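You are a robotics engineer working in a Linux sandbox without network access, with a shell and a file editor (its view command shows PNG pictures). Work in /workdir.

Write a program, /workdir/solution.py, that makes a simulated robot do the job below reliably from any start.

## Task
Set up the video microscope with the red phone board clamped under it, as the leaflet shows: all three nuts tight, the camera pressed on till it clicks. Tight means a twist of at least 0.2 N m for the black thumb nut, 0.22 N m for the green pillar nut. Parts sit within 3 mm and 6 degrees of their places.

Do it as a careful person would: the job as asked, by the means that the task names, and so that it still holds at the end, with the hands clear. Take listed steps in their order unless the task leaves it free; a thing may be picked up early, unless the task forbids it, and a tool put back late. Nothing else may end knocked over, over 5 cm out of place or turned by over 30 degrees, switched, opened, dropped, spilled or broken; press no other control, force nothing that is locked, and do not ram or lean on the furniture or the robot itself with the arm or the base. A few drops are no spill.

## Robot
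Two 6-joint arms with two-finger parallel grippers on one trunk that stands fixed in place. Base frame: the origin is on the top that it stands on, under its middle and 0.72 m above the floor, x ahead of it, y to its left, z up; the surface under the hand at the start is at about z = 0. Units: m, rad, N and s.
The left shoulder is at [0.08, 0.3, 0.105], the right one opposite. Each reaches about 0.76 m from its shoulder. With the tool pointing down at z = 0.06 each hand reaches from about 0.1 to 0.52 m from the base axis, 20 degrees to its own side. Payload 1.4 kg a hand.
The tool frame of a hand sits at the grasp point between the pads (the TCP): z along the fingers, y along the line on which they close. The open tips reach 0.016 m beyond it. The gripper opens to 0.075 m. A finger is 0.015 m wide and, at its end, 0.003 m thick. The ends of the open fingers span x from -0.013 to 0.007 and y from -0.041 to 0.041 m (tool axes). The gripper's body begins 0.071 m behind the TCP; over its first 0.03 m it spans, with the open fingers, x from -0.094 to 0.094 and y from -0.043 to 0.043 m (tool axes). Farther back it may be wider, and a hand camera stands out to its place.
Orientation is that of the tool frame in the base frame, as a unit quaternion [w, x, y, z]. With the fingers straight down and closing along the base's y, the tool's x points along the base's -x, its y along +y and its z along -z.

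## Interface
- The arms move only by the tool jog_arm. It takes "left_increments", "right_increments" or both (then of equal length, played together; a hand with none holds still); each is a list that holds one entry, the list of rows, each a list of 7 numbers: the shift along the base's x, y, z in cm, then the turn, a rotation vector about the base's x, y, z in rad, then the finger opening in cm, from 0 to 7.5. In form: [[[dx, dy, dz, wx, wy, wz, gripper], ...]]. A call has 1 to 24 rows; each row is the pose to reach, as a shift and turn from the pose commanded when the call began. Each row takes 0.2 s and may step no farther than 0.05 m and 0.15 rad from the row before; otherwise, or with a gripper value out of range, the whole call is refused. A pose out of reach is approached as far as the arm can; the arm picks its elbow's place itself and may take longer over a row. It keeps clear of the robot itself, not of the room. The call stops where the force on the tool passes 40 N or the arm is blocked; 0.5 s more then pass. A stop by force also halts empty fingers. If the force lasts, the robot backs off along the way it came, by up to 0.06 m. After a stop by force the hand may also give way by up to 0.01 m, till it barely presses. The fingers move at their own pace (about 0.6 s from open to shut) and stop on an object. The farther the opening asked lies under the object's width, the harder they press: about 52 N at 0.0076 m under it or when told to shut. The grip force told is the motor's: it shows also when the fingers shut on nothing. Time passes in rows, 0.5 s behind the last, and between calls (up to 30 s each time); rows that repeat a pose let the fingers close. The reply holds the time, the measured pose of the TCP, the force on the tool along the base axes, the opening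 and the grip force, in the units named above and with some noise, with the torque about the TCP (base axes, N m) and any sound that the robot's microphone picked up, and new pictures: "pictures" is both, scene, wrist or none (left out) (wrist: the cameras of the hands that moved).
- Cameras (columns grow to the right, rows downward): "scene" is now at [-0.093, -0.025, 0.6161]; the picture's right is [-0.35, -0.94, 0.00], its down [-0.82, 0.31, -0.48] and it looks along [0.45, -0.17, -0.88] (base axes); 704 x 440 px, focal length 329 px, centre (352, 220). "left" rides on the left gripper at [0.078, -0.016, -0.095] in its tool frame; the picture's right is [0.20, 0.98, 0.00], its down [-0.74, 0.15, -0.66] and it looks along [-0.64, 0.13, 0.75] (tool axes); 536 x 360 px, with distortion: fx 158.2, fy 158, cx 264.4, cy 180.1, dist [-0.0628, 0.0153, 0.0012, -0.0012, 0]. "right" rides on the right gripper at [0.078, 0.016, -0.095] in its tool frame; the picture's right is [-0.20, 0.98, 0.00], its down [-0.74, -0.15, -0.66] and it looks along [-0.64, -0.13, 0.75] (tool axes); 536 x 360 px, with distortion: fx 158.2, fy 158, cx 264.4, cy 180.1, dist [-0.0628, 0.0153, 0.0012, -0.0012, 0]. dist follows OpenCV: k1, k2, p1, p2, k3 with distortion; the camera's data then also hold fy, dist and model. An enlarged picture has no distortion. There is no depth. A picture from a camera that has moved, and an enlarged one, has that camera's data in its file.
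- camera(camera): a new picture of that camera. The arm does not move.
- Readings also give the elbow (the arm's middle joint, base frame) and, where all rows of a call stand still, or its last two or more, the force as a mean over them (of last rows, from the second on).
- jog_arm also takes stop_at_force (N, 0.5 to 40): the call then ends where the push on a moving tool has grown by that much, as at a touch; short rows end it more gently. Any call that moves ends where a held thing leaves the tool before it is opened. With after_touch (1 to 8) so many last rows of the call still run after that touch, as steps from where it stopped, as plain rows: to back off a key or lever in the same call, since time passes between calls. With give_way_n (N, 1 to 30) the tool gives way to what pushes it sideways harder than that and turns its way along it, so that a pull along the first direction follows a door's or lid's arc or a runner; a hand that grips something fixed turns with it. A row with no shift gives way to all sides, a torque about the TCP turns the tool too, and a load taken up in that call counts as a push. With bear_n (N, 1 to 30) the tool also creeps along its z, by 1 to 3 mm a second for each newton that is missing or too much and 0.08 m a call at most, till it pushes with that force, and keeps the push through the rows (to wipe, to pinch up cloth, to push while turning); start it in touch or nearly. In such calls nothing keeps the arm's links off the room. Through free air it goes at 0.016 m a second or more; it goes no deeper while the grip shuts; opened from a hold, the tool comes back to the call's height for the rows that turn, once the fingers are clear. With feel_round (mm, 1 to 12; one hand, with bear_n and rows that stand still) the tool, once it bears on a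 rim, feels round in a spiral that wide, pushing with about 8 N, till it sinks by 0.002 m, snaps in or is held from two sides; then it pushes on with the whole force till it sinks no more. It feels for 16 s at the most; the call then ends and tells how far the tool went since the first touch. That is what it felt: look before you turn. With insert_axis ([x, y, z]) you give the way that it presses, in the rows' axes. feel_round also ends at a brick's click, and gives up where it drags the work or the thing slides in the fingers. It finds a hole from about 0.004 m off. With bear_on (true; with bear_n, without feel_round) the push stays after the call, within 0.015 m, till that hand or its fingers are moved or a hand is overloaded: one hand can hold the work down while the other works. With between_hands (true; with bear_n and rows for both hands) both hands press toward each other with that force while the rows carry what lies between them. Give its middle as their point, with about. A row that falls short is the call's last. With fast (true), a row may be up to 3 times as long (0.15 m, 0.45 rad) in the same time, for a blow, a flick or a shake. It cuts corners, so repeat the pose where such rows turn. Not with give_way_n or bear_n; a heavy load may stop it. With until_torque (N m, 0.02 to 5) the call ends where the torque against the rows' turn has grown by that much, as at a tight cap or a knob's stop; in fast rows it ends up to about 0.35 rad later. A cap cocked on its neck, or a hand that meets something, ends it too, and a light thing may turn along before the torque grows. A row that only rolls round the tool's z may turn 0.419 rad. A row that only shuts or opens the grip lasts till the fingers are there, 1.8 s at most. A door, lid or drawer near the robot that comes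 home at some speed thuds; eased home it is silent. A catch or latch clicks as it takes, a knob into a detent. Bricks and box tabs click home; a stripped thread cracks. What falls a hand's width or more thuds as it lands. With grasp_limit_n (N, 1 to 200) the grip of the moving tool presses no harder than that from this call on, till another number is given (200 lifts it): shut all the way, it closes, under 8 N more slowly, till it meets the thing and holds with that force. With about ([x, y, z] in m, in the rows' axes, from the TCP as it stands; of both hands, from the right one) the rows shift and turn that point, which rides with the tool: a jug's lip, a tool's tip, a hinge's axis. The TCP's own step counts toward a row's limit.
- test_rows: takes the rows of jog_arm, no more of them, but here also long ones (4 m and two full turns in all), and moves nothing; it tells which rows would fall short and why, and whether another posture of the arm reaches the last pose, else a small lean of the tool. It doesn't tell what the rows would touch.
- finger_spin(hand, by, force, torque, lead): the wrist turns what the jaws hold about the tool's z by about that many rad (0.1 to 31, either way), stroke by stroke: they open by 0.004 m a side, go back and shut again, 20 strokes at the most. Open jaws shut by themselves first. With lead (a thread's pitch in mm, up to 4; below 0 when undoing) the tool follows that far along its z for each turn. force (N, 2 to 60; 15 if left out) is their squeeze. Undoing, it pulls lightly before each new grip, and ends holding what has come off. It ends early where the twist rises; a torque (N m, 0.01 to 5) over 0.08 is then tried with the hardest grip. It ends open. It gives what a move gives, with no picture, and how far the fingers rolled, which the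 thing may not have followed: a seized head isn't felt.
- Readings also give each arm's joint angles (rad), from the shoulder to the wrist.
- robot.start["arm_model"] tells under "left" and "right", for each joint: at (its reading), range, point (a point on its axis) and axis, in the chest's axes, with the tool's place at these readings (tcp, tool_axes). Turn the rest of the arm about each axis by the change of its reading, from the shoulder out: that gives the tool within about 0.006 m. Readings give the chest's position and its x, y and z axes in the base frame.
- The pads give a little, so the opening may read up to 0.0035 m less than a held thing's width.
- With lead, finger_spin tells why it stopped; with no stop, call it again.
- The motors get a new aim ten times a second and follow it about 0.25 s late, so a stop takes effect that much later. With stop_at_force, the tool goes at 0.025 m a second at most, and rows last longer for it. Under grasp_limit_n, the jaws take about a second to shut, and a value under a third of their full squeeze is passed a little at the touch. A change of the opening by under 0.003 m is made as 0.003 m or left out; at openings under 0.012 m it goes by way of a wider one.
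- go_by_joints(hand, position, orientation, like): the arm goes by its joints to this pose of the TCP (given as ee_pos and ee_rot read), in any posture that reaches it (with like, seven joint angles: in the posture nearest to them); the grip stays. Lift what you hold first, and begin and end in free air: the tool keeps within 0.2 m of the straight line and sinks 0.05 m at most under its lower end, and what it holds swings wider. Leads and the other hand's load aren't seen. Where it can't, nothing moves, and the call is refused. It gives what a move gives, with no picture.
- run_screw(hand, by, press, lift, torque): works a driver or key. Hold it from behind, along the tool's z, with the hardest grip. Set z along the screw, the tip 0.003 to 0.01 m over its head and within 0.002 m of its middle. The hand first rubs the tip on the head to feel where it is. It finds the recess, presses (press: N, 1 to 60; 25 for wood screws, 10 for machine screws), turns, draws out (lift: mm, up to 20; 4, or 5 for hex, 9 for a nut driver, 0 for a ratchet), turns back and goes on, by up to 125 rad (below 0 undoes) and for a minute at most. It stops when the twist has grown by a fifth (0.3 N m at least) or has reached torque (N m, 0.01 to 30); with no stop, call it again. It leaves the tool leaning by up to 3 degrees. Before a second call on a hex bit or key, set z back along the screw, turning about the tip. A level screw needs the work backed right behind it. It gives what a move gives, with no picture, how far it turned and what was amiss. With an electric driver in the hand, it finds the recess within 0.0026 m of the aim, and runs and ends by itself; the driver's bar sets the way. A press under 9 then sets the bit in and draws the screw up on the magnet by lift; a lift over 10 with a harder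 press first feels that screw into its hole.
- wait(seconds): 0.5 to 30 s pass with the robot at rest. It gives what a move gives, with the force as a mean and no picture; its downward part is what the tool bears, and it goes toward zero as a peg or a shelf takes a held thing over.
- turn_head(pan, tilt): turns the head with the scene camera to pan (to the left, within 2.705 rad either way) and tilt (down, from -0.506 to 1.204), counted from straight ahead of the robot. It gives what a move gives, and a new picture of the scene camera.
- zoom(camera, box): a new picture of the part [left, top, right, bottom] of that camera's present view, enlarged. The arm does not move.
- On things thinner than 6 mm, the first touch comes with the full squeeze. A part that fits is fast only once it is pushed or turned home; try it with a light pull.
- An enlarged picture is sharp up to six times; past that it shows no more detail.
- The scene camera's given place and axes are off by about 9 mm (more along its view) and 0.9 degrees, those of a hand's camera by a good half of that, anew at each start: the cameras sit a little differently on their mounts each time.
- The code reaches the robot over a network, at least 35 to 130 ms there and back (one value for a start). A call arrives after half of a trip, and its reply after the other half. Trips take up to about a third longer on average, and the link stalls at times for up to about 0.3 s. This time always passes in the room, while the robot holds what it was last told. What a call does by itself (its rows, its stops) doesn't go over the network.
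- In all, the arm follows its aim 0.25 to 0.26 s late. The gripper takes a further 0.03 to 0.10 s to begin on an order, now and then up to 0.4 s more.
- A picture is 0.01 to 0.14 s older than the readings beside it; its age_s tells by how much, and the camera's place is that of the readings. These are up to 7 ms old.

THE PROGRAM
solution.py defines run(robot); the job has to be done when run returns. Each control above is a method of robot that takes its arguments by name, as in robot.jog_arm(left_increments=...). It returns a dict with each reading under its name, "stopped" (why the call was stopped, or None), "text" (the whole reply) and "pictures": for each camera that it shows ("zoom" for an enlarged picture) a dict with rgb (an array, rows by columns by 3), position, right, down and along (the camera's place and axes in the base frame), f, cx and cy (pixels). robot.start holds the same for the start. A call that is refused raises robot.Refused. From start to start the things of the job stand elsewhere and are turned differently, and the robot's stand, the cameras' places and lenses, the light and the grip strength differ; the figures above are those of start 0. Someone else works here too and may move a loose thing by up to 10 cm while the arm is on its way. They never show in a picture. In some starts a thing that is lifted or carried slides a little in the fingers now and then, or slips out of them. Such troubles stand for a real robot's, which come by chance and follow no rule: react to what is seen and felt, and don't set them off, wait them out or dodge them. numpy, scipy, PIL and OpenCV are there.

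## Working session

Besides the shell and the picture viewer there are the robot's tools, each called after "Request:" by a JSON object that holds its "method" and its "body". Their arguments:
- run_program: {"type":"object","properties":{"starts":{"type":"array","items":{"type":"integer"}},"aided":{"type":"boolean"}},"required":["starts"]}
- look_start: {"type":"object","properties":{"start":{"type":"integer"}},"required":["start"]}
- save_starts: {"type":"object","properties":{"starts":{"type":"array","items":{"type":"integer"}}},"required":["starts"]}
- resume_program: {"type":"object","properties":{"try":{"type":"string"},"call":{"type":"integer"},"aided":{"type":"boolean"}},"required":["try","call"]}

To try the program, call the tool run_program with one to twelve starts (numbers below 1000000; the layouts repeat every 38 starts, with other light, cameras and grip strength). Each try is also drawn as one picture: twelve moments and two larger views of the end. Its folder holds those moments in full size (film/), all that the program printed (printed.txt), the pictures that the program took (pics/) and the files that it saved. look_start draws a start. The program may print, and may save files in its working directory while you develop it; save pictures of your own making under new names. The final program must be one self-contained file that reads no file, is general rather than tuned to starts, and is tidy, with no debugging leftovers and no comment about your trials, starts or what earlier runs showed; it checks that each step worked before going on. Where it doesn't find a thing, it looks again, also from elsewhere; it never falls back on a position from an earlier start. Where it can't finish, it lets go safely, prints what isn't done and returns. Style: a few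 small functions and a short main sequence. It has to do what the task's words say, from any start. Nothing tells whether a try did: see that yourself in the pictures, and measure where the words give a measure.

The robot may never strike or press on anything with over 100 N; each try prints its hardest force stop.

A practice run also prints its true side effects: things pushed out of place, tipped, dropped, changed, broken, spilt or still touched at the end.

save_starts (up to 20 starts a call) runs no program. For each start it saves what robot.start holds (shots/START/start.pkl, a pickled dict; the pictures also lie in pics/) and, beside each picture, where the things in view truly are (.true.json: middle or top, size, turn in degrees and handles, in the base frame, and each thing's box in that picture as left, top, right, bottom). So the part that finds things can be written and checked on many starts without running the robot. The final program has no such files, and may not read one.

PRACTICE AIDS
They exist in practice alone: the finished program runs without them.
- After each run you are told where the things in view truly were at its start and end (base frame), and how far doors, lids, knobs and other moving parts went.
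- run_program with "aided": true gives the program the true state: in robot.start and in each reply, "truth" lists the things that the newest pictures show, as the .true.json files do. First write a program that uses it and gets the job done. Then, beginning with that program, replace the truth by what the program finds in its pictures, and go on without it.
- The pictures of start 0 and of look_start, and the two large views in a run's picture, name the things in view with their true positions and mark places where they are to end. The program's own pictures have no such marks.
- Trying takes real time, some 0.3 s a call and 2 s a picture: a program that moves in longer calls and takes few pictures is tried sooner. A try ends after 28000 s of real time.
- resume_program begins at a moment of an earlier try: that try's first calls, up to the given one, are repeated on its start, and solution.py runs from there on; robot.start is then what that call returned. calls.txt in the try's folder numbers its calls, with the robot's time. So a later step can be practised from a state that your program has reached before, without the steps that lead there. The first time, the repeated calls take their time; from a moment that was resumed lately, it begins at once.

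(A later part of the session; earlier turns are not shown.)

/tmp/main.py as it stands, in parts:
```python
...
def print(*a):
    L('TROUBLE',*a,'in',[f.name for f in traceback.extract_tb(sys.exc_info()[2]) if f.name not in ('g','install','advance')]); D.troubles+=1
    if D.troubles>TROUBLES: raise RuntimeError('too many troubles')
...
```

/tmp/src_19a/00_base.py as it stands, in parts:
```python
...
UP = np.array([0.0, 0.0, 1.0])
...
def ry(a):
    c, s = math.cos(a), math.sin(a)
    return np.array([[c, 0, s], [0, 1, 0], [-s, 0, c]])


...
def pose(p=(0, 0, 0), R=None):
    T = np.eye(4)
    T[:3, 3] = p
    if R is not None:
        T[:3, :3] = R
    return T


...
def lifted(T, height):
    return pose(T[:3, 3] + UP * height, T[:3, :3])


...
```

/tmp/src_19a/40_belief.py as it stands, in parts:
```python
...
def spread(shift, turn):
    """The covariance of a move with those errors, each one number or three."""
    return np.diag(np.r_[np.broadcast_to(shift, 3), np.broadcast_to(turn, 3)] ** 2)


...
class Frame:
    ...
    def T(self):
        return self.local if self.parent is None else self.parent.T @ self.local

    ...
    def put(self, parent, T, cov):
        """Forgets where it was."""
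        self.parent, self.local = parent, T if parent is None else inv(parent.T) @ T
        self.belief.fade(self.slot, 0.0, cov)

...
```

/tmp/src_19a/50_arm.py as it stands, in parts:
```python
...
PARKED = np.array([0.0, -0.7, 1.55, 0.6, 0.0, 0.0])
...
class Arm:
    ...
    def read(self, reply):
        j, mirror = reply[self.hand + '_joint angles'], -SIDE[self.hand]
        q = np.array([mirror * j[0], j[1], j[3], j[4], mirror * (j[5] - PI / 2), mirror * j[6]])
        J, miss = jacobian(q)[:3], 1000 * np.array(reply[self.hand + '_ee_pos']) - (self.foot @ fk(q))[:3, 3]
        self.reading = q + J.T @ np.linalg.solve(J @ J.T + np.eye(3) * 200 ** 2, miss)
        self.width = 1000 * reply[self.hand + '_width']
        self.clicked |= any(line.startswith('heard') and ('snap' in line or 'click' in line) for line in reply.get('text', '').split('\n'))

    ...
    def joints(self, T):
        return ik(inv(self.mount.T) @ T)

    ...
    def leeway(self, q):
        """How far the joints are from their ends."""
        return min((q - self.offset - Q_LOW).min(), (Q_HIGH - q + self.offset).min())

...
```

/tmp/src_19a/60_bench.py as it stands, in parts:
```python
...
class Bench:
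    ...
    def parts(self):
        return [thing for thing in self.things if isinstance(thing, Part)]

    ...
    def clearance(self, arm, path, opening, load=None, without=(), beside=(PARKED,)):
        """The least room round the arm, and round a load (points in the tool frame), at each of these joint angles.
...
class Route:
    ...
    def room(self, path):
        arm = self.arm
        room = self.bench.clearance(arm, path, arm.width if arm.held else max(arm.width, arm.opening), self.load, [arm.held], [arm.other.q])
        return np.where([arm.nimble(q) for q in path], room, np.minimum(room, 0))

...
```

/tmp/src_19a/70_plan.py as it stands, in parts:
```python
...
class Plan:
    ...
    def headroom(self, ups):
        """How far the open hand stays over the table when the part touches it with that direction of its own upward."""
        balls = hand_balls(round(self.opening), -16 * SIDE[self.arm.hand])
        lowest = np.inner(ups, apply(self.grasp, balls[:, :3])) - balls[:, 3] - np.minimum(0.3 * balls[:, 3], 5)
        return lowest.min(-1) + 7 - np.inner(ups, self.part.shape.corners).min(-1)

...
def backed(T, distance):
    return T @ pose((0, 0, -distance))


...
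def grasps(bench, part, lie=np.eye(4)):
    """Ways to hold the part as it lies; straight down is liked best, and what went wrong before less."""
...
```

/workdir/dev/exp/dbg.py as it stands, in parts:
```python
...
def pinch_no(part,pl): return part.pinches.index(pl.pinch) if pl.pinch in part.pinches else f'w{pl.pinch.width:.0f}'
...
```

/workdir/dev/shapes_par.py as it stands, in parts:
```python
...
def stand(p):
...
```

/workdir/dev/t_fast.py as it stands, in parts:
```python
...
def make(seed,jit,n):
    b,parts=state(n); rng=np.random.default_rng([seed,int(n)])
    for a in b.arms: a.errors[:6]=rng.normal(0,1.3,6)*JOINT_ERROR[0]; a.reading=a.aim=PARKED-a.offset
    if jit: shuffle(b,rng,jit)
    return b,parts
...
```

```bash
cd /workdir; cat dev/src/90_main* dev/src/30_kin*; cat /tmp/s3.py; cat /tmp/s2.py
```

```text
# ---------------------------------------------------------------- the job

def prepare(bench):
    """Finds the stand and the parts, and learns the errors of the arms and cameras."""
    for arm in bench.arms:
        rise(arm)
    survey_table(bench)
    if not bench.stand.found:
        find_again(bench, bench.stand)
    calibrate(bench)
    for part in bench.parts:
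        if not part.found:
            search(bench, part)


def deliver(bench, plan):
    """Brings the held part to its seat, fastens it and lets go."""
    part = plan.part
    if not (part.loose and part.engaged):
        lift(bench, plan)
        carry(bench, plan)
        if part.shape is BOARD:
            lay(bench, plan)
        else:
            enter(bench, plan)
            slide(bench, plan)
    if part.seat.twist:
        screw_down(plan)
    if part.seat.click:
        press_on(plan)
    let_go(plan, part.seat.host)
    check(bench, plan)
    if part.shape in (CRADLE, BOARD):
        nudge(bench, plan)
    if not part.seated:
        raise Trouble(f'the {part.name} does not sit right')


def advance(bench, part):
    """Takes the part to its seat or, if it lies badly for that, it or another to a handier place."""
    for thing in (bench.stand, *bench.parts):
        if not thing.found and (thing.mapped or thing in (bench.stand, part) or part.shape is BRACKET):
            find_again(bench, thing)
    bench.plan = plan = choose(bench, part)
    fetch(bench, plan)
    if plan.stopover is None:
        deliver(bench, plan)
    else:
        lift(bench, plan)
        set_down(bench, plan)


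def withdraw(bench, arm):
    """Raises an empty hand over the loose things, as far as there is room."""
    path, room = [], min(bench.clearance(arm, [arm.q], arm.width)[0], 10) - 1
    for rise in np.arange(10, 125 - arm.T[2, 3], 10):
        q = arm.solve(lifted(arm.aimed, rise))
        if q is None or bench.clearance(arm, [q], arm.width)[0] < room:
            break
        path.append(q)
    arm.send(path)


def recover(bench, plan):
    """Frees the hand after something went wrong."""
    part, arm = plan.part, plan.arm
    if arm.held and part.engaged and plan.stopover is None:
        plan.drop = max(part.miss[2], 0)
        let_go(plan, part.seat.host)
        check(bench, plan)
    elif arm.held:
        lift(bench, plan)
        spots = [part.origin] if part.shape is BOARD else free_spots(bench, part) or [part.origin]
        spots += [] if part.origin[2, 2] > 0.7 else free_spots(bench, part, part.lie(part.origin))
        set_down(bench, min((setting_down(bench, [plan], T) for T in spots), key=lambda way: way.cost))
    else:
        if arm.width < plan.pinch.width + 6:
            arm.grip(plan.opening)
        if part.near_seat and plan.stopover is None:
            check(bench, plan)
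        elif not part.found:
            withdraw(bench, arm)


def install(bench, part):
    """Brings one part to its seat, beginning anew whenever something goes wrong."""
    unfinished = None
    for _ in range(14):
        try:
            if unfinished:
                recover(bench, unfinished)
            bench.plan = unfinished = None
            if not part.seated:
                advance(bench, part)
        except Trouble as trouble:
            print(f'{trouble}; trying again')
            unfinished = bench.plan
            if unfinished:
                unfinished.part.failed.append(unfinished)
        if part.seated and not unfinished:
            return
    raise Hopeless(f'the {part.name} could not be put in its place')


def finish(bench):
    """Lays down what is still held and takes both hands clear."""
    for arm in bench.arms:
        try:
            if arm.held:
                recover(bench, bench.plan)
            bench.park(arm)
        except Trouble as trouble:
            print(f'The {arm.hand} hand is not clear: {trouble}')


def run(robot):
    bench = Bench(robot)
    add_kit(bench)
    try:
        prepare(bench)
        for part in bench.parts:
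            install(bench, part)
    except (Trouble, Hopeless) as trouble:
        print(f'Stopped: {trouble}. Not in place:', ', '.join(part.name for part in bench.parts if not part.seated))
    finish(bench)
# ---------------------------------------------------------------- kinematics

SIDE = {'left': 1, 'right': -1}
SHOULDER, UPPER_ARM, FOREARM, FOREARM_BEND, WRIST, HAND = 105.0, 264.0, 252.2, 0.2405, 74.0, np.array([44.0, 0.0, 166.3])
Q_LOW = np.array([-2.58, -1.535, 0.035, -1.535, -1.535, -2.059])
Q_HIGH = np.array([2.58, 2.059, 3.054, 1.535, 1.535, 2.059])
LEVERAGE = np.repeat([1.0, 160.0], 3)             # weighs a turn of the tool against a shift


def links(q):
    """The shoulder, elbow, wrist and hand points, and the tool's pose, at these joint angles, as seen from the arm's foot."""
    R = rz(q[0])
    shoulder = SHOULDER * UP + 20 * R[:, 0]
    elbow = shoulder + UPPER_ARM * (R @ ry(q[1])[:, 2])
    wrist = elbow + FOREARM * (R @ ry(q[1] + q[2] - FOREARM_BEND)[:, 2])
    R = R @ ry(q[1] + q[2] + q[3])
    root = wrist + WRIST * R[:, 2]
    R = R @ rx(q[4]) @ rz(q[5])
    return shoulder, elbow, wrist, root, pose(root + R @ HAND, R)


def fk(q):
    return links(q)[4]


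def ik(T):
    """Joint angles for that tool pose (limits are not checked), or None out of reach."""
    w = T[:3, 3] - T[:3, :3] @ HAND - SHOULDER * UP
    turn = math.atan2(w[1], w[0])
    M = rz(-turn) @ T[:3, :3]
    pitch = math.atan2(M[0, 2], M[2, 2]) % (2 * PI)
    out, up = math.hypot(w[0], w[1]) - 20 - WRIST * math.sin(pitch), w[2] - WRIST * math.cos(pitch)
    c = (out * out + up * up - UPPER_ARM ** 2 - FOREARM ** 2) / (2 * UPPER_ARM * FOREARM)
    if abs(c) > 1:
        return None
    bend = math.acos(c)
    lean = math.atan2(out, up) - math.atan2(FOREARM * math.sin(bend), UPPER_ARM + FOREARM * c)
    bend += FOREARM_BEND
    return np.array([turn, lean, bend, pitch - lean - bend, -math.asin(np.clip(M[1, 2], -1, 1)), math.atan2(M[1, 0], M[1, 1])])


def jacobian(q):
    """The tool's move (shift, turn) for each joint's turn."""
    shoulder, elbow, wrist, root, T = links(q)
    R = rz(q[0])
    axes = np.array([UP, R[:, 1], R[:, 1], R[:, 1], R @ ry(q[1] + q[2] + q[3])[:, 0], T[:3, 2]])
    points = np.array([shoulder - 20 * R[:, 0], shoulder, elbow, wrist, root, root])
    return np.c_[np.cross(axes, T[:3, 3] - points), axes].T


def joint_steps(a, b, step, turn):
    """Joint angles from a to b, close enough that the tool goes and turns no farther than that between two."""
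    speeds = [jacobian(a + (b - a) * share) @ (b - a) for share in (0, 0.25, 0.5, 0.75, 1)]
    count = max(max(norm(v[:3]) / step, norm(v[3:]) / turn, np.abs(b - a).max() / 0.2) for v in speeds)
    return list(np.linspace(a, b, int(count) + 2))


def joint_moves(q, moves, damping):
    """Turns of the joints that move the tool about so, without the large ones that a stretched arm would need."""
    J = jacobian(q) * LEVERAGE[:, None]
    return moves * LEVERAGE @ J @ np.linalg.inv(J.T @ J + damping ** 2 * np.eye(6))


import sys; B=sys.argv[1:]; sys.argv=['x']
exec(open('/workdir/dev/t_why.py').read().replace('B=sys.argv[1:]','B0=B; B=[]'))
k=int(B0[0]); b,parts=make(3,0,'36'); p=parts[k]
for y in eval(B0[1]):
  b.stand.put(None,pose((277,y,0)),spread(.1,.001))
  for q in parts[:k]: q.put(q.seat.host,q.seat.T,spread(.3,.003)); q.seated=q.found=True
  for e in (-.09,-.05,0,.05):
    for a in b.arms: a.errors[:]=0; a.errors[3]=e; a.reading=a.aim=PARKED.copy()
    pls=[pl for pl in seatings(b,p) if pl.headroom(UP)>0]
    builtins.print(y,e,len(pls),[f"{pl.arm.hand[0]}{pinch_no(p,pl)}t{math.degrees(math.asin(-pl.grasp[2,0])):.0f}{'L'*bool(pl.seat_turn[0,2])} {pl.cost:.1f}" for pl in pls[:4]],flush=True)
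import sys; B=sys.argv[1:]; sys.argv=['x']
exec(open('/workdir/dev/t_why.py').read().replace('B=sys.argv[1:]','B0=B; B=[]'))
n,k=B0[0],int(B0[1]); b,parts=make(3,0,n); p=parts[k]
b.stand.put(None,pose((277,-285,0)),spread(.1,.001))
for a in b.arms: a.errors[:]=0; a.reading=a.aim=PARKED.copy()
for q in parts[:k]: q.put(q.seat.host,q.seat.T,spread(.3,.003)); q.seated=q.found=True
PIN=[Pinch(30,2,24),*[Pinch(20.8,lo,24,0,(0,-y)) for y in (45,85,110,125,135) for lo in (-4,2)]] if k==10 else [Pinch(14,lo,hi,0,(0,y)) for lo,hi in((12,40),(20,50),(24,78),(40,78),(55,78)) for y in (45,50,55)]
res=[]
for arm,pin,side,tilt in product(b.arms,PIN,(1,-1),np.radians(range(70,91,2))):
    g=pose((0,0,0))@pin.tool(side,tilt) if tilt<0.9 else replace(pin,high=pin.high).tool(side,tilt)
    pl=Plan(p,arm,pin,g,0); tool=p.seat.T@g; s=p.seat; hs=(8*(k==15),s.snug-4,s.snug+4,s.entry+6)
    qs=[arm.joints(lifted(tool,h)) for h in hs]
    if any(q is None for q in qs) or min(q[2] for q in qs)<.45: continue
    lee=[arm.leeway(q) for q in qs]; j=int(np.argmin(np.minimum(qs[2]-Q_LOW,Q_HIGH-qs[2])))
    if lee[2]<-0.25: continue
    room=b.clearance(arm,qs,pin.width+8,without=[p]).min()
    if room>0 and arm.hand=="left" and pin.low==55: res.append((lee[2],arm.hand,f'{arm.hand} y{pin.at[1]} lo{pin.low} t{math.degrees(tilt):.0f} z{np.round(g[:3,2],1)} lee {np.round(lee,2)} j{j} q2 {min(q[2] for q in qs):.2f} room {room:.0f} head {pl.headroom(UP):.0f}'))
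for hand in SIDE:
    for r in [r for r in sorted(res,reverse=True) if r[1]==hand][:int(B0[2])]: builtins.print(r[2])
```

```bash
cd /workdir; cat dev/t_why.py | head -60; cat dev/src/15_models*; grep -n "36\|30" runs/052_start30/printed.txt | head -5; ls runs | tail -12
```

```text
# why can't part K be taken: t_why.py SEED:JIT:N:K ...
import sys; B=sys.argv[1:]; sys.argv=['x']
exec(open('/workdir/dev/t_fast.py').read())
def blame(b,arm,path,opening,without=()):
    balls=np.array([arm.balls(q,opening) for q in path]); r=balls[...,3]+np.minimum(.3*balls[...,3],5); P=balls[...,:3].reshape(-1,3); r=r.ravel()
    o={'table':P[:,2]+6-r,'clutter':b.clutter.distance(P)+6-r,'foot':FOOT_ZONE.distance(apply(inv(arm.foot),P))-r-4,'mast':MAST[0].distance(apply(inv(MAST[1]),P))-r-4}
    for t in b.things:
        if t.found and t not in without: o[key_of(t) or t.name]=np.minimum(o.get(key_of(t),99),t.shape.distance(apply(inv(t.T),P))-r)
    k=min(o,key=lambda k:o[k].min()); return k,round(o[k].min(),1),'ball%d'%(o[k].argmin()%balls.shape[1]),int(o[k].argmin()//balls.shape[1])
def top(b,p,R=170):
    c=p.middle; g=np.stack(np.meshgrid(np.linspace(R,-R,340),np.linspace(R,-R,340),indexing='ij'),-1)+c[:2]; P=np.c_[g.reshape(-1,2),np.zeros(340*340)]
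    eye=np.r_[c[:2],20000]; _,col,own=cast(b.scene()+[a.bodies(PARKED)[-1] for a in b.arms]+[MAST],eye,unit(P-eye)); h=b.clutter.height[tuple(np.round((P-Clutter.CORNER)/10).astype(int)[:,:2].T)]
    col[h>0]=0.5*col[h>0]+0.5*np.c_[np.minimum(100+h*19,255),0*h,0*h][h>0]; im=col.reshape(340,340,3)[:,:,::-1].astype('u1').copy(); return im
def why(b,p):
    res=[]
    for pl in holds(b,p):
      for skew in (0,.25,-.25,.45,-.45):
        for turn in p.turns()[::max(1,p.symmetry//12)]:
            pl=replace(pl,skew=skew); tool=p.T@turn@pl.approach; poses=[tool,backed(tool,16),backed(tool,32),lifted(tool,32)]; path=[pl.arm.solve(T) for T in poses]
            if any(q is None for q in path): continue
            path=[pl.arm.joints(lifted(T,2.)) for T in poses]
            res.append((b.clearance(pl.arm,path,pl.opening).min(),plan_str(p,pl)[:28],blame(b,pl.arm,path,pl.opening)))
    res.sort(key=lambda r:-r[0]); builtins.print(p.name,p.T[:2,3].round(),round(math.degrees(yaw_of(p.T))),'reachable',len(res))
    for r in res[:5]: builtins.print('    %.1f'%r[0],*r[1:])
if B:
  ims=[]
  for a in B:
    seed,jit,n,k=a.split(':'); b,parts=make(int(seed),float(jit),n); p=parts[int(k)]
    for q in parts[:int(k)]: q.put(q.seat.host,q.seat.T,spread(.3,.003)); q.seated=q.found=True
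    why(b,p); im=top(b,p); cv2.putText(im,a,(4,16),0,0.6,(255,255,255),2); ims.append(im)
  while len(ims)%4: ims.append(ims[0]*0)
  cv2.imwrite('m.png',np.vstack([np.hstack(ims[k:k+4]) for k in range(0,len(ims),4)]))
# ---------------------------------------------------------------- the kit

WHITE, BLACK, STEEL, GREY = (228, 230, 230), (62, 62, 68), (185, 188, 194), (118, 125, 145)
TEAL, RED, GOLD, ORANGE = (60, 160, 175), (160, 65, 65), (215, 185, 90), (210, 110, 55)
GREEN, BLUE, YELLOW, BRIGHT = (40, 140, 72), (30, 72, 158), (235, 215, 95), (250, 255, 255)
PILLAR_X, PILLAR_TOP, STUD_Y, STUD_TOP = 83.0, 199.0, 66.0, 46.5


def corner_guides(inner, outer, start, z0, z1, colour):
    """The four L-shaped guides round a seat."""
    legs = (inner[0], outer[0], start[1], outer[1]), (start[0], outer[0], inner[1], outer[1])
    return [Solid(rect(sx * x0, sx * x1, sy * y0, sy * y1), z0, z1, colour, fillet=0.3)
            for sx in (1, -1) for sy in (1, -1) for x0, x1, y0, y1 in legs]


def pin(radius, x, y, z0, z1):
    return Solid(disc(radius, x, y), z0, z1, STEEL, edges=False)


def sleeve(height, colour):
    return Solid(square(30, 2), 0, height, colour, holes=[(square(20.5), 0)], fillet=0.1)


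def nut(radius, hub, bore, colour):
    return Shape([Solid(disc(radius), 5, 15, colour, holes=[(disc(bore), 0)], fillet=0.6), Solid(disc(hub), 0, 5, colour, holes=[(disc(bore), 0)], fillet=0.4)])


def stand_shape():
    """Its origin is on the table under the middle of the board's seat, and x points at the pillar."""
    solids = [Solid(rect(-55, 105, -100, 100, 10), 0, 16, WHITE, fillet=1.5),
              *corner_guides((29.2, 52.7), (31.5, 55.5), (16.5, 40.5), 16, 20.6, BLACK),
              Solid(square(20, 0, PILLAR_X), 16, 172, (235, 238, 242), metal=True),
              Solid(square(20, 0, PILLAR_X), 172, 177, (200, 203, 210), top=square(14, 0, PILLAR_X), edges=False),
              pin(4, PILLAR_X, 0, 177, PILLAR_TOP)]
    for side in (1, -1):
        solids += [Solid(rect(-10, 10, 57.1 * side, 90 * side), 16, 22.6, BLACK, fillet=0.3),
                   pin(3, 0, STUD_Y * side, 22.6, STUD_TOP), pin(2.5, 0, 83 * side, 22.6, 30)]
    return Shape(solids)


STAND = stand_shape()
CRADLE = Shape([Solid(rect(-28, 28, -52, 52, 3), 0, 5, TEAL, fillet=0.3),
                *corner_guides((20.25, 46.2), (23.4, 49.4), (13.3, 39.2), 5, 7, TEAL)])
BOARD = Shape([Solid(rect(-19.9, 19.9, -46, 46, 1.5), 0, 1.7, RED, fillet=0.2), Solid(rect(-14.3, 15.1, 11.7, 35.5), 1.7, 2.6, STEEL),
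               Solid(rect(2.5, 15.2, -12.3, 6.6), 1.7, 2.6, STEEL), Solid(rect(-12.8, 1.4, -30.4, -15.9), 1.7, 2.2, BLACK)])
CLAMP = Shape([Solid(rect(-10, 10, -25, 24), 0, 8, GOLD, holes=[(disc(3.6), 0), (disc(3, 0, 17), 0)], fillet=0.3)])
THUMB_NUT, PILLAR_NUT = nut(13.1, 6, 3.3, BLACK), nut(17.1, 7.7, 4.3, GREEN)
LONG_SPACER, SHORT_SPACER = Shape([sleeve(55, BLACK)]), Shape([sleeve(20, ORANGE)])
WASHER = Shape([Solid(disc(16), 0, 5, (195, 198, 208), holes=[(disc(4.6), 0)], fillet=0.3, metal=True)])
LAMP = Shape([sleeve(22, WHITE), Solid(rect(-56, -15, -8, 8), 0, 12, WHITE, fillet=0.8),
              Solid(disc(29, -PILLAR_X), 0, 16, WHITE, holes=[(disc(18.9, -PILLAR_X), 0)], fillet=0.5),
              Solid(disc(26.9, -PILLAR_X), 16, 16.2, YELLOW, holes=[(disc(20.9, -PILLAR_X), 16)])])
FOCUS_ARM = Shape([sleeve(40, GREY), Solid(rect(-42, -15, -13, 13), 0, 40, GREY, fillet=1.5),
                   Solid(rect(-60, -42, -9, 9), 0, 18, GREY, fillet=0.5),
                   Solid(disc(26, -PILLAR_X), 0, 18, GREY, holes=[(disc(18.4, -PILLAR_X), 0)], fillet=0.1),
                   Solid(disc(12), -25, 25, BLACK, at=pose((-29, 0, 22), rx(PI / 2)))])
BRACKET = Shape([sleeve(24, BLACK), Solid(rect(-8, 8, -26, -15), 0, 24, BLACK, fillet=0.5),
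                 Solid(rect(-10.4, 10.4, -143, -26), 0, 24, BLACK, holes=[(rect(-7.6, 7.6, -140, -28.6), 5)], fillet=0.3)])
LENS = Shape([Solid(disc(18), 0, 35, BLACK), Solid(disc(22), 35, 66.8, BLACK), Solid(disc(22), 66.8, 69.4, BRIGHT),
              Solid(disc(22), 69.4, 75.5, BLACK, fillet=0.3), Solid(disc(12.4), 75.5, 84, BLACK),
              Solid(disc(12.4), 84, 86, STEEL, top=disc(9.7)), Solid(disc(9), 86, 86.1, (45, 55, 125))])
CAMERA = Shape([Solid(disc(22), 0, 26.1, BLUE), Solid(disc(22), 26.1, 27.6, BRIGHT), Solid(disc(22), 27.6, 36, BLUE),
                Solid(disc(22), 36, 40, BLUE, top=disc(19)), Solid(disc(12), 40, 40.1, (80, 80, 88))])
MONITOR = Shape([Solid(rect(-7, 7, -55, 55), 0, 78, WHITE, fillet=2, metal=True),
                 Solid(rect(23.9, 73.7, -48.8, 48.8), 7, 7.2, (55, 65, 62), at=pose(R=ry(-PI / 2)))])
BLOCK = Shape([Solid(rect(-13, 13, -42, 42, 3), 0, 8, BLACK, fillet=0.5)])
HOLDER = Shape([Solid(rect(-18, 18, -40, 40, 2), 0, 4, BLACK, fillet=0.4),
                *[Solid(rect(7.7 * side, 11 * side, -35, 35), 4, 17, BLACK, fillet=0.4) for side in (1, -1)]])


# ---------------------------------------------------------------- the robot's own shape

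FINGER = np.array([[-62, -95, 3.5, 30], [-45, -59.5, 3, 21.9], [-10.9, -27.8, 0.4, 7.8], [16, -5.3, 0, 3.2]])
FINGER_EDGE, TIP = 7.0, 16.0        # FINGER's rows: z, least x, inner and outer face; its other edge is straight


@lru_cache(maxsize=64)
def fingers(opening, grown=0.0):
    """The two fingers in the tool frame."""
    solids = []
    for side in (1, -1):
        levels = [rect(x - grown, FINGER_EDGE + grown, side * (opening / 2 + inner), side * (opening / 2 + outer + grown))
                  for _, x, inner, outer in FINGER]
        solids += [Solid(levels[k], FINGER[k, 0], FINGER[k + 1, 0] + grown * (k == 2), (50, 50, 54), top=levels[k + 1],
                         fillet=0.8, edges=k > 0 and not grown) for k in range(3)]
    return Shape(solids)


def bar(radius, z0, z1, x=0.0, y=0.0, at=None):
    return Solid(square(2 * radius, radius / 2) + (x, y), z0, z1, BLACK, at=at, edges=False)


PALM = Shape([Solid(rect(-99, 9, -48, 48), -112, -60, BLACK, edges=False), bar(33, -170, -112, -44), bar(44, -255, -165, -44),
              Solid(rect(9, 100, -28, 28), -122, -97, BLACK, edges=False)])
UPPER_LINK, FORE_LINK = Shape([bar(36, -32, 190), bar(50, 190, 305)]), Shape([bar(36, -25, 285, -55)])
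WRIST_MOTOR = Shape([Solid(rect(-96, -30, -33, 33), -48, 33, BLACK, edges=False)])
FOOT = Shape([bar(40, 0, 135), Solid(rect(-37, 37, -101, 101), 0, 8, BLACK, edges=False)])
FOOT_ZONE, COLUMN_ZONE = Zone((0, -68, 42), (0, 68, 42), 42), Zone((0, 0, 60), (0, 0, 100), 58)    # the robot keeps out of these
MAST = Shape([bar(54, 0, 15), bar(38, 15, 70), bar(24, 50, 560, at=pose(R=ry(-0.31)))]), pose((14, 0, 0))


@lru_cache(maxsize=64)
def hand_balls(opening, camera_y):
    """Balls (x, y, z, radius) that fill the gripper and its camera, in the tool frame."""
    balls = []
    for z in (14.4, 9, 2, -6, -15, -25, -37, -50):
        x, inner, outer = (np.interp(z, FINGER[:, 0], FINGER[:, k]) for k in (1, 2, 3))
        r = (outer - inner) / 2
        balls += [(u, side * (opening / 2 + inner + r), z, r) for side in (1, -1)
                  for u in np.linspace(x + r, FINGER_EDGE - r, 3 if z > 0 else 5)]
    balls += [(x, y, -77, 15) for x in np.linspace(-82, -8, 5) for y in (-30, -10, 10, 30)]
    balls += [(x, side * (opening / 2 + 16), -64, 12) for x in (-83, -44, -5) for side in (1, -1)]
    balls += [(-44, 0, -112, 32), (-44, 0, -145, 32), (-82, 0, -102, 14), (-44, 0, -180, 44)]
    return np.array(balls + [(79, camera_y, -97, 13), (92, camera_y, -117, 13), (58, camera_y / 2, -110, 14), (26, 0, -110, 14)])


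051_start26
051_start4
051_start7
052_start29
052_start30
052_start31
052_start32
052_start33
052_start34
052_start35
052_start36
052_start37
```

```bash
cd /workdir; cat dev/src/60_bench*
```

```text
# ---------------------------------------------------------------- the bench: things, looking and finding a way

ROUND = 24                                        # the symmetry given to round things
ON_TABLE = spread((25, 25, 0.1), (0.001, 0.001, 0.2))
MODEL_ERROR = spread(0.12, 0.003)
GIRTH = np.repeat([74.0, 97.5], [8, 4])           # the robot keeps its arms apart as if their spines were this thick


class Thing(Frame):
    """Something with a shape. It lies at height rest till it is moved, and looks the same after each 1/symmetry turn."""

    def __init__(self, belief, name, shape, symmetry=1, rest=0.0):
        super().__init__(belief, None, pose(), spread(0, 0))
        self.name, self.shape, self.symmetry, self.rest = name, shape, symmetry, rest
        self.found = self.mapped = self.dropped = self.seated = False

    @property
    def middle(self):
        return apply(self.T, self.shape.middle)

    @property
    def corners(self):
        return apply(self.T, self.shape.corners)

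    @property
    def upright(self):
        return self.T[2, 2] > 0.7

    def lose(self):
        self.attach(None)
        self.found, self.dropped, self.rest = False, True, 0.0

    def turns(self):
        return [pose(R=rz(2 * PI * k / self.symmetry)) for k in range(self.symmetry)]

    @property
    def reversible(self):
        """Whether it is the same either way up."""
        return len(self.shape.solids) == 1

    def lies(self, rolls=(1, 2, 3)):
        """The ways in which it may lie on the table: upright or, once it has fallen, rolled over about its length."""
        size, lies = self.shape.hi - self.shape.lo, [pose((0, 0, self.rest))]
        for quarters in rolls[:self.dropped * (1 if self.reversible else 3)]:
            R = (ry if size[1] > size[0] + 1 else rx)(quarters * PI / 2)
            *base, height = np.abs(R) @ size
            if min(base) > 0.37 * height:
                lies.append(pose((0, 0, -(self.shape.corners @ R[2]).min()), R))
        return lies

    def lie(self, T):
        """The way in which it lies at that pose."""
        return max(self.lies(), key=lambda lie: max(lie[2, :3] @ (T @ turn)[2, :3] for turn in self.turns()))


class Clutter:
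    """How far points are from whatever else stands about: all that could lie behind pixels which don't show bare mat."""
    CELL, CORNER, COUNT = 10.0, np.array([-400.0, -1100.0, 0.0]), (140, 220, 72)

    def __init__(self, surveys):
        floor = np.stack(np.meshgrid(*map(np.arange, self.COUNT[:2]), 0, indexing='ij'), -1)[:, :, 0] * self.CELL + self.CORNER
        free, mat = np.zeros((*floor.shape[:2], 30), bool), np.zeros(floor.shape[:2], bool)
        for survey in surveys:
            survey.camera.recall(survey.view)
            bare = cv2.morphologyEx(survey.mat.astype(np.uint8), cv2.MORPH_OPEN, np.ones((7, 7))) > 0
            clear = cv2.morphologyEx((bare | survey.covered).astype(np.uint8), cv2.MORPH_CLOSE, np.ones((5, 5))) > 0
            for level in reversed(range(free.shape[2])):
                pixels = survey.view.project(floor + UP * level * self.CELL)
                inside = survey.view.inside(pixels)
                free[..., level] |= inside & (survey.lookup(clear, pixels) | survey.lookup(survey.robot, pixels) & (floor[..., 0] < 150))
            mat |= inside & survey.lookup(bare, pixels)
        labels, _ = ndimage.label(ndimage.binary_opening(mat))
        rows = np.argwhere(labels == np.bincount(labels[labels > 0]).argmax())
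        table = cv2.fillConvexPoly(np.zeros(mat.shape, np.uint8), cv2.convexHull(np.r_[rows, rows * (0, 1)][:, ::-1].astype(np.int32)), 1)
        height = np.where(free.any(2), np.minimum((free.argmax(2) + 1) // 2, 8), self.COUNT[2])
        height[floor[..., 0] < 20] = 0
        tall, rows = ndimage.median_filter(height, 2) == self.COUNT[2], np.arange(self.COUNT[0])[:, None]
        behind = rows - np.maximum.accumulate(np.where(~tall & (table > 0), rows, -99))
        height = np.where(tall & (behind < 15), 2 * behind + 2, height)                 # the leaflets lean back
        self.set_heights(ndimage.median_filter(np.where(table, height, self.COUNT[2]), 2))

    def set_heights(self, height):
        self.height, self.room = height, np.full(self.COUNT, np.inf, np.float32)
        for level in np.unique(height[height > 0]):
            aside, above = ndimage.distance_transform_edt(height < level), np.maximum(np.arange(self.COUNT[2]) - level + 1, 0)
            self.room = np.minimum(self.room, self.CELL * np.hypot(aside[..., None], above, dtype=np.float32))

    def distance(self, points):
        return ndimage.map_coordinates(self.room, ((points - self.CORNER) / self.CELL).T, order=1, mode='nearest')


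class Bench:
    def __init__(self, robot):
        self.robot, self.belief = robot, Belief()
        self.arms = [Arm(robot, self.belief, hand) for hand in SIDE]
        self.arms[1].other, self.arms[0].other = self.arms
        self.head = Head(robot, self.belief)
        self.plan = None
        self.things, self.surveys, self.clutter, self.chance = [], [], None, np.random.default_rng(0)
        self.jaws, self.stand = Thing(self.belief, 'fingers', None), self.add(Thing(self.belief, 'stand', STAND))

    def add(self, thing):
        self.things.append(thing)
        return thing

    @property
    def parts(self):
        return [thing for thing in self.things if isinstance(thing, Part)]

    def scene(self, *without):
        return [(thing.shape, thing.T) for thing in self.things if thing.found and thing not in without]

    def robot_bodies(self):
        return [body for arm in self.arms for body in arm.bodies(arm.q)] + [MAST]

    def see(self, view, camera, thing, slack=None, least=0.45, others=None):
        """Fits the thing to the view and learns from that; tells whether it is there.

        slack tells which frames may have slipped, and how far; it is emptied when the view shows that they have.
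        """
        view.T = camera.T
        if others is None:
            arm = camera.parent
            others = self.scene(thing) + (self.robot_bodies() if camera is self.head else arm.bodies(arm.q)[:1] + arm.other.bodies(arm.other.q))
        doubt = thing.doubt(camera) + MODEL_ERROR
        fit = locate(view, thing.shape, thing.T, doubt, others)
        if slack:
            known, enough = self.belief.P.copy(), max(0.5 * fit.count, 35 + 0.6 * thing.shape.radius)
            for frame, cov in slack.items():
                frame.loosen(cov)
            wide = thing.doubt(camera) + MODEL_ERROR
            if fit.score < 0.85:
                far = locate(view, thing.shape, thing.T, wide, others)
                fit = far if far.score > max(fit.score + 0.15, 0.6) and far.count > enough else fit
            surprise = gap(thing.T, fit.T)
            if fit.score < 0.6 or fit.count <= enough or surprise @ (np.linalg.inv(doubt) - np.linalg.inv(wide)) @ surprise < 14:
                self.belief.P = known
            else:
                slack.clear()
        return fit.count >= 12 and fit.score >= least and self.learn(camera, thing, fit)

    def learn(self, camera, thing, fit):
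        """Takes in a fit, allowing for a model that is a little off, most of all in the distance that its size tells."""
        carry, sight = lever(fit.T[:3, 3] - fit.middle), np.r_[fit.middle - camera.T[:3, 3], 0, 0, 0] * 0.2 / thing.shape.radius
        soften = np.linalg.inv(np.eye(6) + fit.info @ (carry @ MODEL_ERROR @ carry.T + np.outer(sight, sight)))
        self.belief.observe(thing.slope(camera), soften @ fit.info, soften @ (fit.pull + fit.info @ gap(thing.T, fit.T)))
        return True

    def look(self, camera, things, slack=None, points=None):
        """Takes one picture of the things and gives those that it shows. The slack goes for the first and the last."""
        points = np.concatenate([thing.corners for thing in things]) if points is None else points
        if not camera.face(points):
            return []
        view = camera.zoom(points, 16.0 if slack else 8.0)
        return [thing for thing in things if self.see(view, camera, thing, slack if thing in (things[0], things[-1]) else None)]

    def look_round(self, arm, things, slack, points=None):
        """Looks from both hands and from the head. If one of them finds a slip, those before it look again."""
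        cameras, shown = [arm.camera, arm.other.camera, self.head], []
        for k, camera in enumerate(cameras):
            unused = bool(slack)
            shown += self.look(camera, things, slack, points)
            if unused and not slack:
                cameras += cameras[:k]
        return shown

    def clearance(self, arm, path, opening, load=None, without=(), beside=(PARKED,)):
        """The least room round the arm, and round a load (points in the tool frame), at each of these joint angles.

        beside lists the joint angles that the other arm takes meanwhile.
        """
        balls = np.array([arm.balls(q, opening) for q in path])
        if load is not None:
            balls = np.concatenate([balls, [np.c_[apply(arm.tool(q), load), np.zeros(len(load))] for q in path]], 1)
        radius = balls[..., 3] + np.minimum(0.3 * balls[..., 3], 5)
        room = np.minimum(balls[..., 2] + 6, self.clutter.distance(balls[..., :3].reshape(-1, 3)).reshape(radius.shape) + 6) - radius
        own = [(FOOT_ZONE, arm.foot), (FOOT, arm.foot), MAST]
        others = [(FOOT_ZONE, arm.other.foot), (COLUMN_ZONE, arm.other.foot), *(body for q in beside for body in arm.other.bodies(q))]
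        for bodies, extra in ((self.scene(*without), 0), (own, 4), (others, 7)):
            for shape, T in bodies:
                local = apply(inv(T), balls[..., :3])
                near = ((local > shape.lo - radius[..., None] - 40) & (local < shape.hi + radius[..., None] + 40)).all(-1)
                room[near] = np.minimum(room[near], shape.distance(local[near]) - radius[near] - extra)
        for k, q in enumerate(path):
            upper = apply(inv(arm.mount.T @ pose(links(q)[0], rz(q[0]) @ ry(q[1]))), balls[k, 8:, :3])
            room[k, 8:] = np.minimum(room[k, 8:], UPPER_LINK.distance(upper) - radius[k, 8:] - 6)
        apart = cdist(np.concatenate([arm.spine(q) for q in path]), np.concatenate([arm.other.spine(q) for q in beside]))
        apart = apart - np.tile(GIRTH, len(path))[:, None] - np.tile(GIRTH, len(beside))
        return np.minimum(room.min(1), 2 * apart.reshape(len(path), -1).min(1)).clip(max=40)

    def travel(self, arm, q, opening=None):
        """Takes the arm to those joint angles, with the other one out of the way. The fingers only move in free air."""
        self.park(arm.other)
        if opening not in (None, arm.opening):
            self.swing(arm, Route(self, arm, arm.target).climb(arm.target)[-1])
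            arm.grip(opening)
        self.swing(arm, q)

    def park(self, arm):
        if np.abs(arm.q - PARKED).max() > 0.15:
            self.swing(arm, PARKED)

    def swing(self, arm, q):
        for _ in range(3):
            try:
                return arm.swing(*Route(self, arm, q).find())
            except Stopped as stop:
                print(f'The {arm.hand} arm was held up: {stop}')
        raise Trouble(f'the {arm.hand} arm does not get through')


class Route:
    """The search for a way along which an arm, with what it holds, can swing to a goal."""

    def __init__(self, bench, arm, goal):
        self.bench, self.arm, self.ends = bench, arm, [arm.target, goal]
        self.load = None if arm.held is None else apply(arm.held.local, arm.held.shape.sketch)
        self.chance, self.checked, self.ample = bench.chance, {}, 22
        self.tight = self.room(self.ends) - 2

    def room(self, path):
        arm = self.arm
        room = self.bench.clearance(arm, path, arm.width if arm.held else max(arm.width, arm.opening), self.load, [arm.held], [arm.other.q])
        return np.where([arm.nimble(q) for q in path], room, np.minimum(room, 0))

    def tips(self, path):
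        return np.array([self.arm.tool(q)[:3, 3] for q in path])

    def free(self, path):
        """Where there is room enough; near its ends the way may be as tight as they are."""
        away = np.linalg.norm(self.tips(path)[:, None] - self.tips(self.ends), axis=2)
        return self.room(path) > np.minimum((self.tight + self.ample / 150 * away).min(1), self.ample)

    def climb(self, q):
        """Short steps from q toward ever more room."""
        steps = []
        for _ in range(10):
            tries = q + joint_moves(q, unit(self.chance.normal(size=(40, 6)) + (0, 0, 1, 0, 0, 0)) * 22 / LEVERAGE, 30.0)
            room = self.room(tries)
            q = tries[room.argmax()]
            steps.append(q)
            if room.max() > 34:
                break
        return steps

    def level_stops(self):
        """Stops over the straight swing, and nearer to the foot and farther from it, with the tool turned as it is there."""
        stops = [self.arm.solve(self.arm.raised(pose(out * rz(q[0])[:, 0]) @ self.arm.tool(q), rise))
                 for q, rise, out in product(np.linspace(*self.ends, 4), (0, 45, 90, 135), (0, -70, 70)) if rise or out]
        return [q for q in stops if q is not None]

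    def shortest(self, nodes):
        """The shortest chain of nodes from the first to the second with all its links free, or None."""
        spots = np.c_[np.array(nodes) * (60, 60, 60, 60, 60, 40), self.tips(nodes)]
        cost = np.linalg.norm(spots[:, None] - spots, axis=2) ** 1.05 + 40
        if self.arm.held:                                 # a load is best kept low
            cost *= 1 + (spots[:, None, 8] + spots[:, 8]) / 250
        while True:
            for (a, b), free in self.checked.items():
                cost[a, b] = cost[b, a] = cost[a, b] if free else np.inf
            before, chain = dijkstra(cost, indices=1, return_predecessors=True)[1], [0]
            if before[0] < 0 or len(self.checked) > 900:
                return None
            while chain[-1] != 1:
                chain.append(before[chain[-1]])
            for link in zip(chain, chain[1:]):
                if link not in self.checked:
                    self.checked[link] = self.free(joint_steps(nodes[link[0]], nodes[link[1]], 12.0, 0.1)).all()
                if not self.checked[link]:
                    break
            else:
                return [nodes[k] for k in chain[1:]]

    def find(self):
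        nodes = list(self.ends)
        for attempt, self.ample in enumerate((22, 22, 22, 15, 15, 10, 10)):
            stops = self.level_stops() if self.arm.held and not attempt else []
            self.checked = {link: free for link, free in self.checked.items() if free or attempt not in (3, 5)}
            for end in self.ends:
                steps = self.climb(end)
                tucked = np.r_[steps[-1][0], -0.45, 1.2, 1.2, 0, steps[-1][5]]
                stops += steps + [steps[-1] + share * (tucked - steps[-1]) - (0, rise, 0, 0, 0, 0) + self.chance.normal(0, 0.1 * attempt, 6)
                                  for share in (0, 0.2, 0.45, 0.9) for rise in (0, 0.15, 0.35) if share or rise]
            nodes += [q for q, free in zip(stops, self.free(stops)) if free]
            way = self.shortest(nodes)
            if way:
                return way
        raise Trouble('there is no clear way for the arm')
```

```bash
cd /workdir; cat > /tmp/s4.py <<'EOF'
import sys; B=sys.argv[1:]; sys.argv=['x']
exec(open('/workdir/dev/t_why.py').read().replace('B=sys.argv[1:]','B0=B; B=[]'))
k=int(B0[0]); b,parts=make(3,0,'36'); p=parts[k]
b.stand.put(None,pose((277,-285,0)),spread(.1,.001))
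for q in parts[:k]: q.put(q.seat.host,q.seat.T,spread(.3,.003)); q.seated=q.found=True
for a in b.arms: a.errors[:]=0; a.reading=a.aim=PARKED.copy()
res=[]
for pl in grasps(b,p):
    if pl.arm.hand!='right': continue
    arm=pl.arm; s=p.seat; T=s.T@pose(5*UP,ry(-s.give))@pose(-5*UP); tool=T@pl.grasp
    poses=[tool,backed(tool,32),lifted(tool,s.snug+4),lifted(tool,s.entry+6),lifted(tool,s.entry+14)]
    qs=[arm.joints(X) for X in poses]
    if any(q is None for q in qs): continue
    lee=[arm.leeway(q) for q in qs]; room=b.clearance(arm,qs,pl.pinch.width+8,without=[p])
    res.append((lee[2],f"{pinch_no(p,pl)} y{pl.pinch.at[1]} lo{pl.pinch.low} z{np.round(pl.grasp[:3,2],2)} x{np.round(pl.grasp[:3,0],1)} lee {np.round(lee,2)} q2 {np.round([q[2] for q in qs],2)} room {room.round()} head {pl.headroom(UP):.0f}"))
for r in sorted(res,reverse=True)[:14]: builtins.print(r[1])
EOF
export OMP_NUM_THREADS=1; python3 /tmp/s4.py 10; echo; python3 /tmp/s4.py 15
```

```text
4 y-132 lo2 z[-0.   -0.77 -0.64] x[-0.  -0.6  0.8] lee [0.27 0.09 0.18 0.07 0.03] q2 [1.84 1.73 1.77 1.66 1.63] room [-26. -17. -20.  -4.  -2.] head -13
4 y-132 lo2 z[-0.   -0.64 -0.77] x[-0.  -0.8  0.6] lee [0.26 0.1  0.16 0.05 0.02] q2 [1.79 1.68 1.7  1.59 1.55] room [-19. -15.  -4.  11.  18.] head 6
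4 y-132 lo2 z[-0.   -0.87 -0.5 ] x[-0.  -0.5  0.9] lee [0.25 0.05 0.16 0.05 0.02] q2 [1.88 1.78 1.82 1.72 1.7 ] room [-32. -24. -25. -16.  -8.] head -32
4 y-132 lo2 z[ 0.   -0.77 -0.64] x[-0.   0.6 -0.8] lee [ 0.24  0.05  0.14  0.03 -0.01] q2 [1.69 1.57 1.58 1.44 1.4 ] room [-13.   1.  -5.   9.  17.] head 9
4 y-132 lo2 z[ 0.   -0.71 -0.71] x[-0.   0.7 -0.7] lee [ 0.24  0.07  0.14  0.02 -0.01] q2 [1.66 1.54 1.55 1.4  1.36] room [-8.  2. -5. 21. 29.] head 9
4 y-132 lo2 z[-0.   -0.5  -0.87] x[-0.  -0.9  0.5] lee [ 0.23  0.09  0.14  0.02 -0.01] q2 [1.73 1.61 1.63 1.5  1.46] room [-2.  8.  3. 22. 30.] head 9
4 y-132 lo2 z[ 0.   -0.64 -0.77] x[-0.   0.8 -0.6] lee [ 0.23  0.07  0.13  0.02 -0.02] q2 [1.63 1.5  1.52 1.37 1.32] room [-5.  5.  4. 32. 40.] head 9
4 y-132 lo2 z[ 0.  -0.8 -0.6] x[-0.   0.6 -0.8] lee [ 0.23  0.03  0.13  0.02 -0.02] q2 [1.7  1.58 1.59 1.46 1.41] room [-14.  -1.  -5.   4.  12.] head 4
4 y-132 lo2 z[ 0.   -0.5  -0.87] x[-0.   0.9 -0.5] lee [ 0.2   0.06  0.11 -0.02 -0.05] q2 [1.56 1.43 1.44 1.28 1.23] room [ 2. 30. 26. 40. 40.] head 9
3 y-110 lo2 z[-0.   -0.64 -0.77] x[-0.  -0.8  0.6] lee [ 0.19  0.04  0.1  -0.01 -0.04] q2 [1.76 1.64 1.67 1.56 1.52] room [-16.  -4. -13.  10.  12.] head 6
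4 y-132 lo2 z[-0.   -0.34 -0.94] x[-0.  -0.9  0.3] lee [ 0.19  0.05  0.09 -0.02 -0.06] q2 [1.66 1.53 1.56 1.42 1.37] room [ 4. 19. 21. 40. 40.] head 9
3 y-110 lo2 z[-0.   -0.77 -0.64] x[-0.  -0.6  0.8] lee [ 0.18  0.01  0.09 -0.02 -0.05] q2 [1.8  1.69 1.73 1.62 1.59] room [-26. -11. -15. -10.  -2.] head -13
3 y-110 lo2 z[-0.   -0.5  -0.87] x[-0.  -0.9  0.5] lee [ 0.18  0.04  0.09 -0.02 -0.06] q2 [1.71 1.58 1.61 1.48 1.44] room [-15.   8.   3.  22.  30.] head 9
4 y-132 lo2 z[ 0.   -0.83 -0.56] x[-0.   0.6 -0.8] lee [ 0.18 -0.03  0.09 -0.03 -0.06] q2 [1.68 1.56 1.58 1.44 1.4 ] room [-15.  -3.  -5.   4.  12.] head 4

6 y-48 lo23 z[-0.   -0.77 -0.64] x[-0.  -0.6  0.8] lee [0.2  0.03 0.12 0.11 0.08] q2 [1.79 1.67 1.7  1.7  1.66] room [-17. -12.  -9.  -7.  -2.] head 8
6 y-48 lo23 z[-0.   -0.64 -0.77] x[-0.  -0.8  0.6] lee [0.19 0.04 0.11 0.1  0.07] q2 [1.73 1.6  1.64 1.63 1.59] room [-11.   6.   6.   6.  11.] head 27
6 y-48 lo23 z[-0.   -0.87 -0.5 ] x[-0.  -0.5  0.9] lee [ 0.19 -0.02  0.1   0.09  0.06] q2 [1.83 1.72 1.76 1.75 1.72] room [-21. -21. -18. -16. -13.] head -11
6 y-48 lo23 z[ 0.   -0.77 -0.64] x[-0.   0.6 -0.8] lee [ 0.18 -0.01  0.09  0.08  0.04] q2 [1.61 1.49 1.5  1.49 1.45] room [-11.   6.   8.  10.  18.] head 30
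6 y-48 lo23 z[ 0.   -0.71 -0.71] x[-0.   0.7 -0.7] lee [0.18 0.   0.09 0.08 0.04] q2 [1.58 1.45 1.47 1.46 1.41] room [-3. 20. 19. 21. 29.] head 30
6 y-48 lo23 z[ 0.  -0.8 -0.6] x[-0.   0.6 -0.8] lee [ 0.17 -0.03  0.08  0.07  0.04] q2 [1.63 1.5  1.52 1.51 1.47] room [-18.   1.   1.   3.  11.] head 24
6 y-48 lo23 z[ 0.   -0.64 -0.77] x[-0.   0.8 -0.6] lee [0.17 0.01 0.08 0.07 0.03] q2 [1.55 1.41 1.43 1.42 1.38] room [ 4. 28. 26. 28. 36.] head 30
6 y-48 lo23 z[-0.   -0.5  -0.87] x[-0.  -0.9  0.5] lee [0.17 0.02 0.08 0.07 0.04] q2 [1.66 1.53 1.56 1.55 1.51] room [ 4. 16. 18. 20. 21.] head 30
6 y-48 lo23 z[ 0.   -0.83 -0.56] x[-0.   0.6 -0.8] lee [ 0.16 -0.05  0.07  0.07  0.03] q2 [1.65 1.52 1.54 1.53 1.49] room [-18.  -8.  -6.  -4.   4.] head 17
6 y-48 lo23 z[ 0.   -0.85 -0.53] x[-0.   0.5 -0.8] lee [ 0.16 -0.07  0.07  0.06  0.02] q2 [1.66 1.53 1.55 1.54 1.5 ] room [-17.  -8.  -8.  -6.  -1.] head 11
5 y-35 lo24 z[-0.   -0.64 -0.77] x[-0.  -0.8  0.6] lee [ 0.15 -0.01  0.06  0.06  0.02] q2 [1.71 1.58 1.61 1.6  1.57] room [-11.   7.   4.   6.   9.] head 28
5 y-35 lo24 z[-0.   -0.77 -0.64] x[-0.  -0.6  0.8] lee [ 0.15 -0.03  0.06  0.05  0.02] q2 [1.76 1.64 1.68 1.67 1.64] room [-20. -10. -11.  -9.  -2.] head 9
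5 y-35 lo24 z[-0.   -0.5  -0.87] x[-0.  -0.9  0.5] lee [ 0.14 -0.01  0.05  0.04  0.  ] q2 [1.65 1.51 1.54 1.53 1.49] room [ 1. 17. 16. 16. 21.] head 31
6 y-48 lo23 z[ 0.   -0.5  -0.87] x[-0.   0.9 -0.5] lee [ 0.14 -0.01  0.05  0.04  0.  ] q2 [1.48 1.34 1.36 1.34 1.29] room [ 4. 32. 26. 28. 36.] head 30
```

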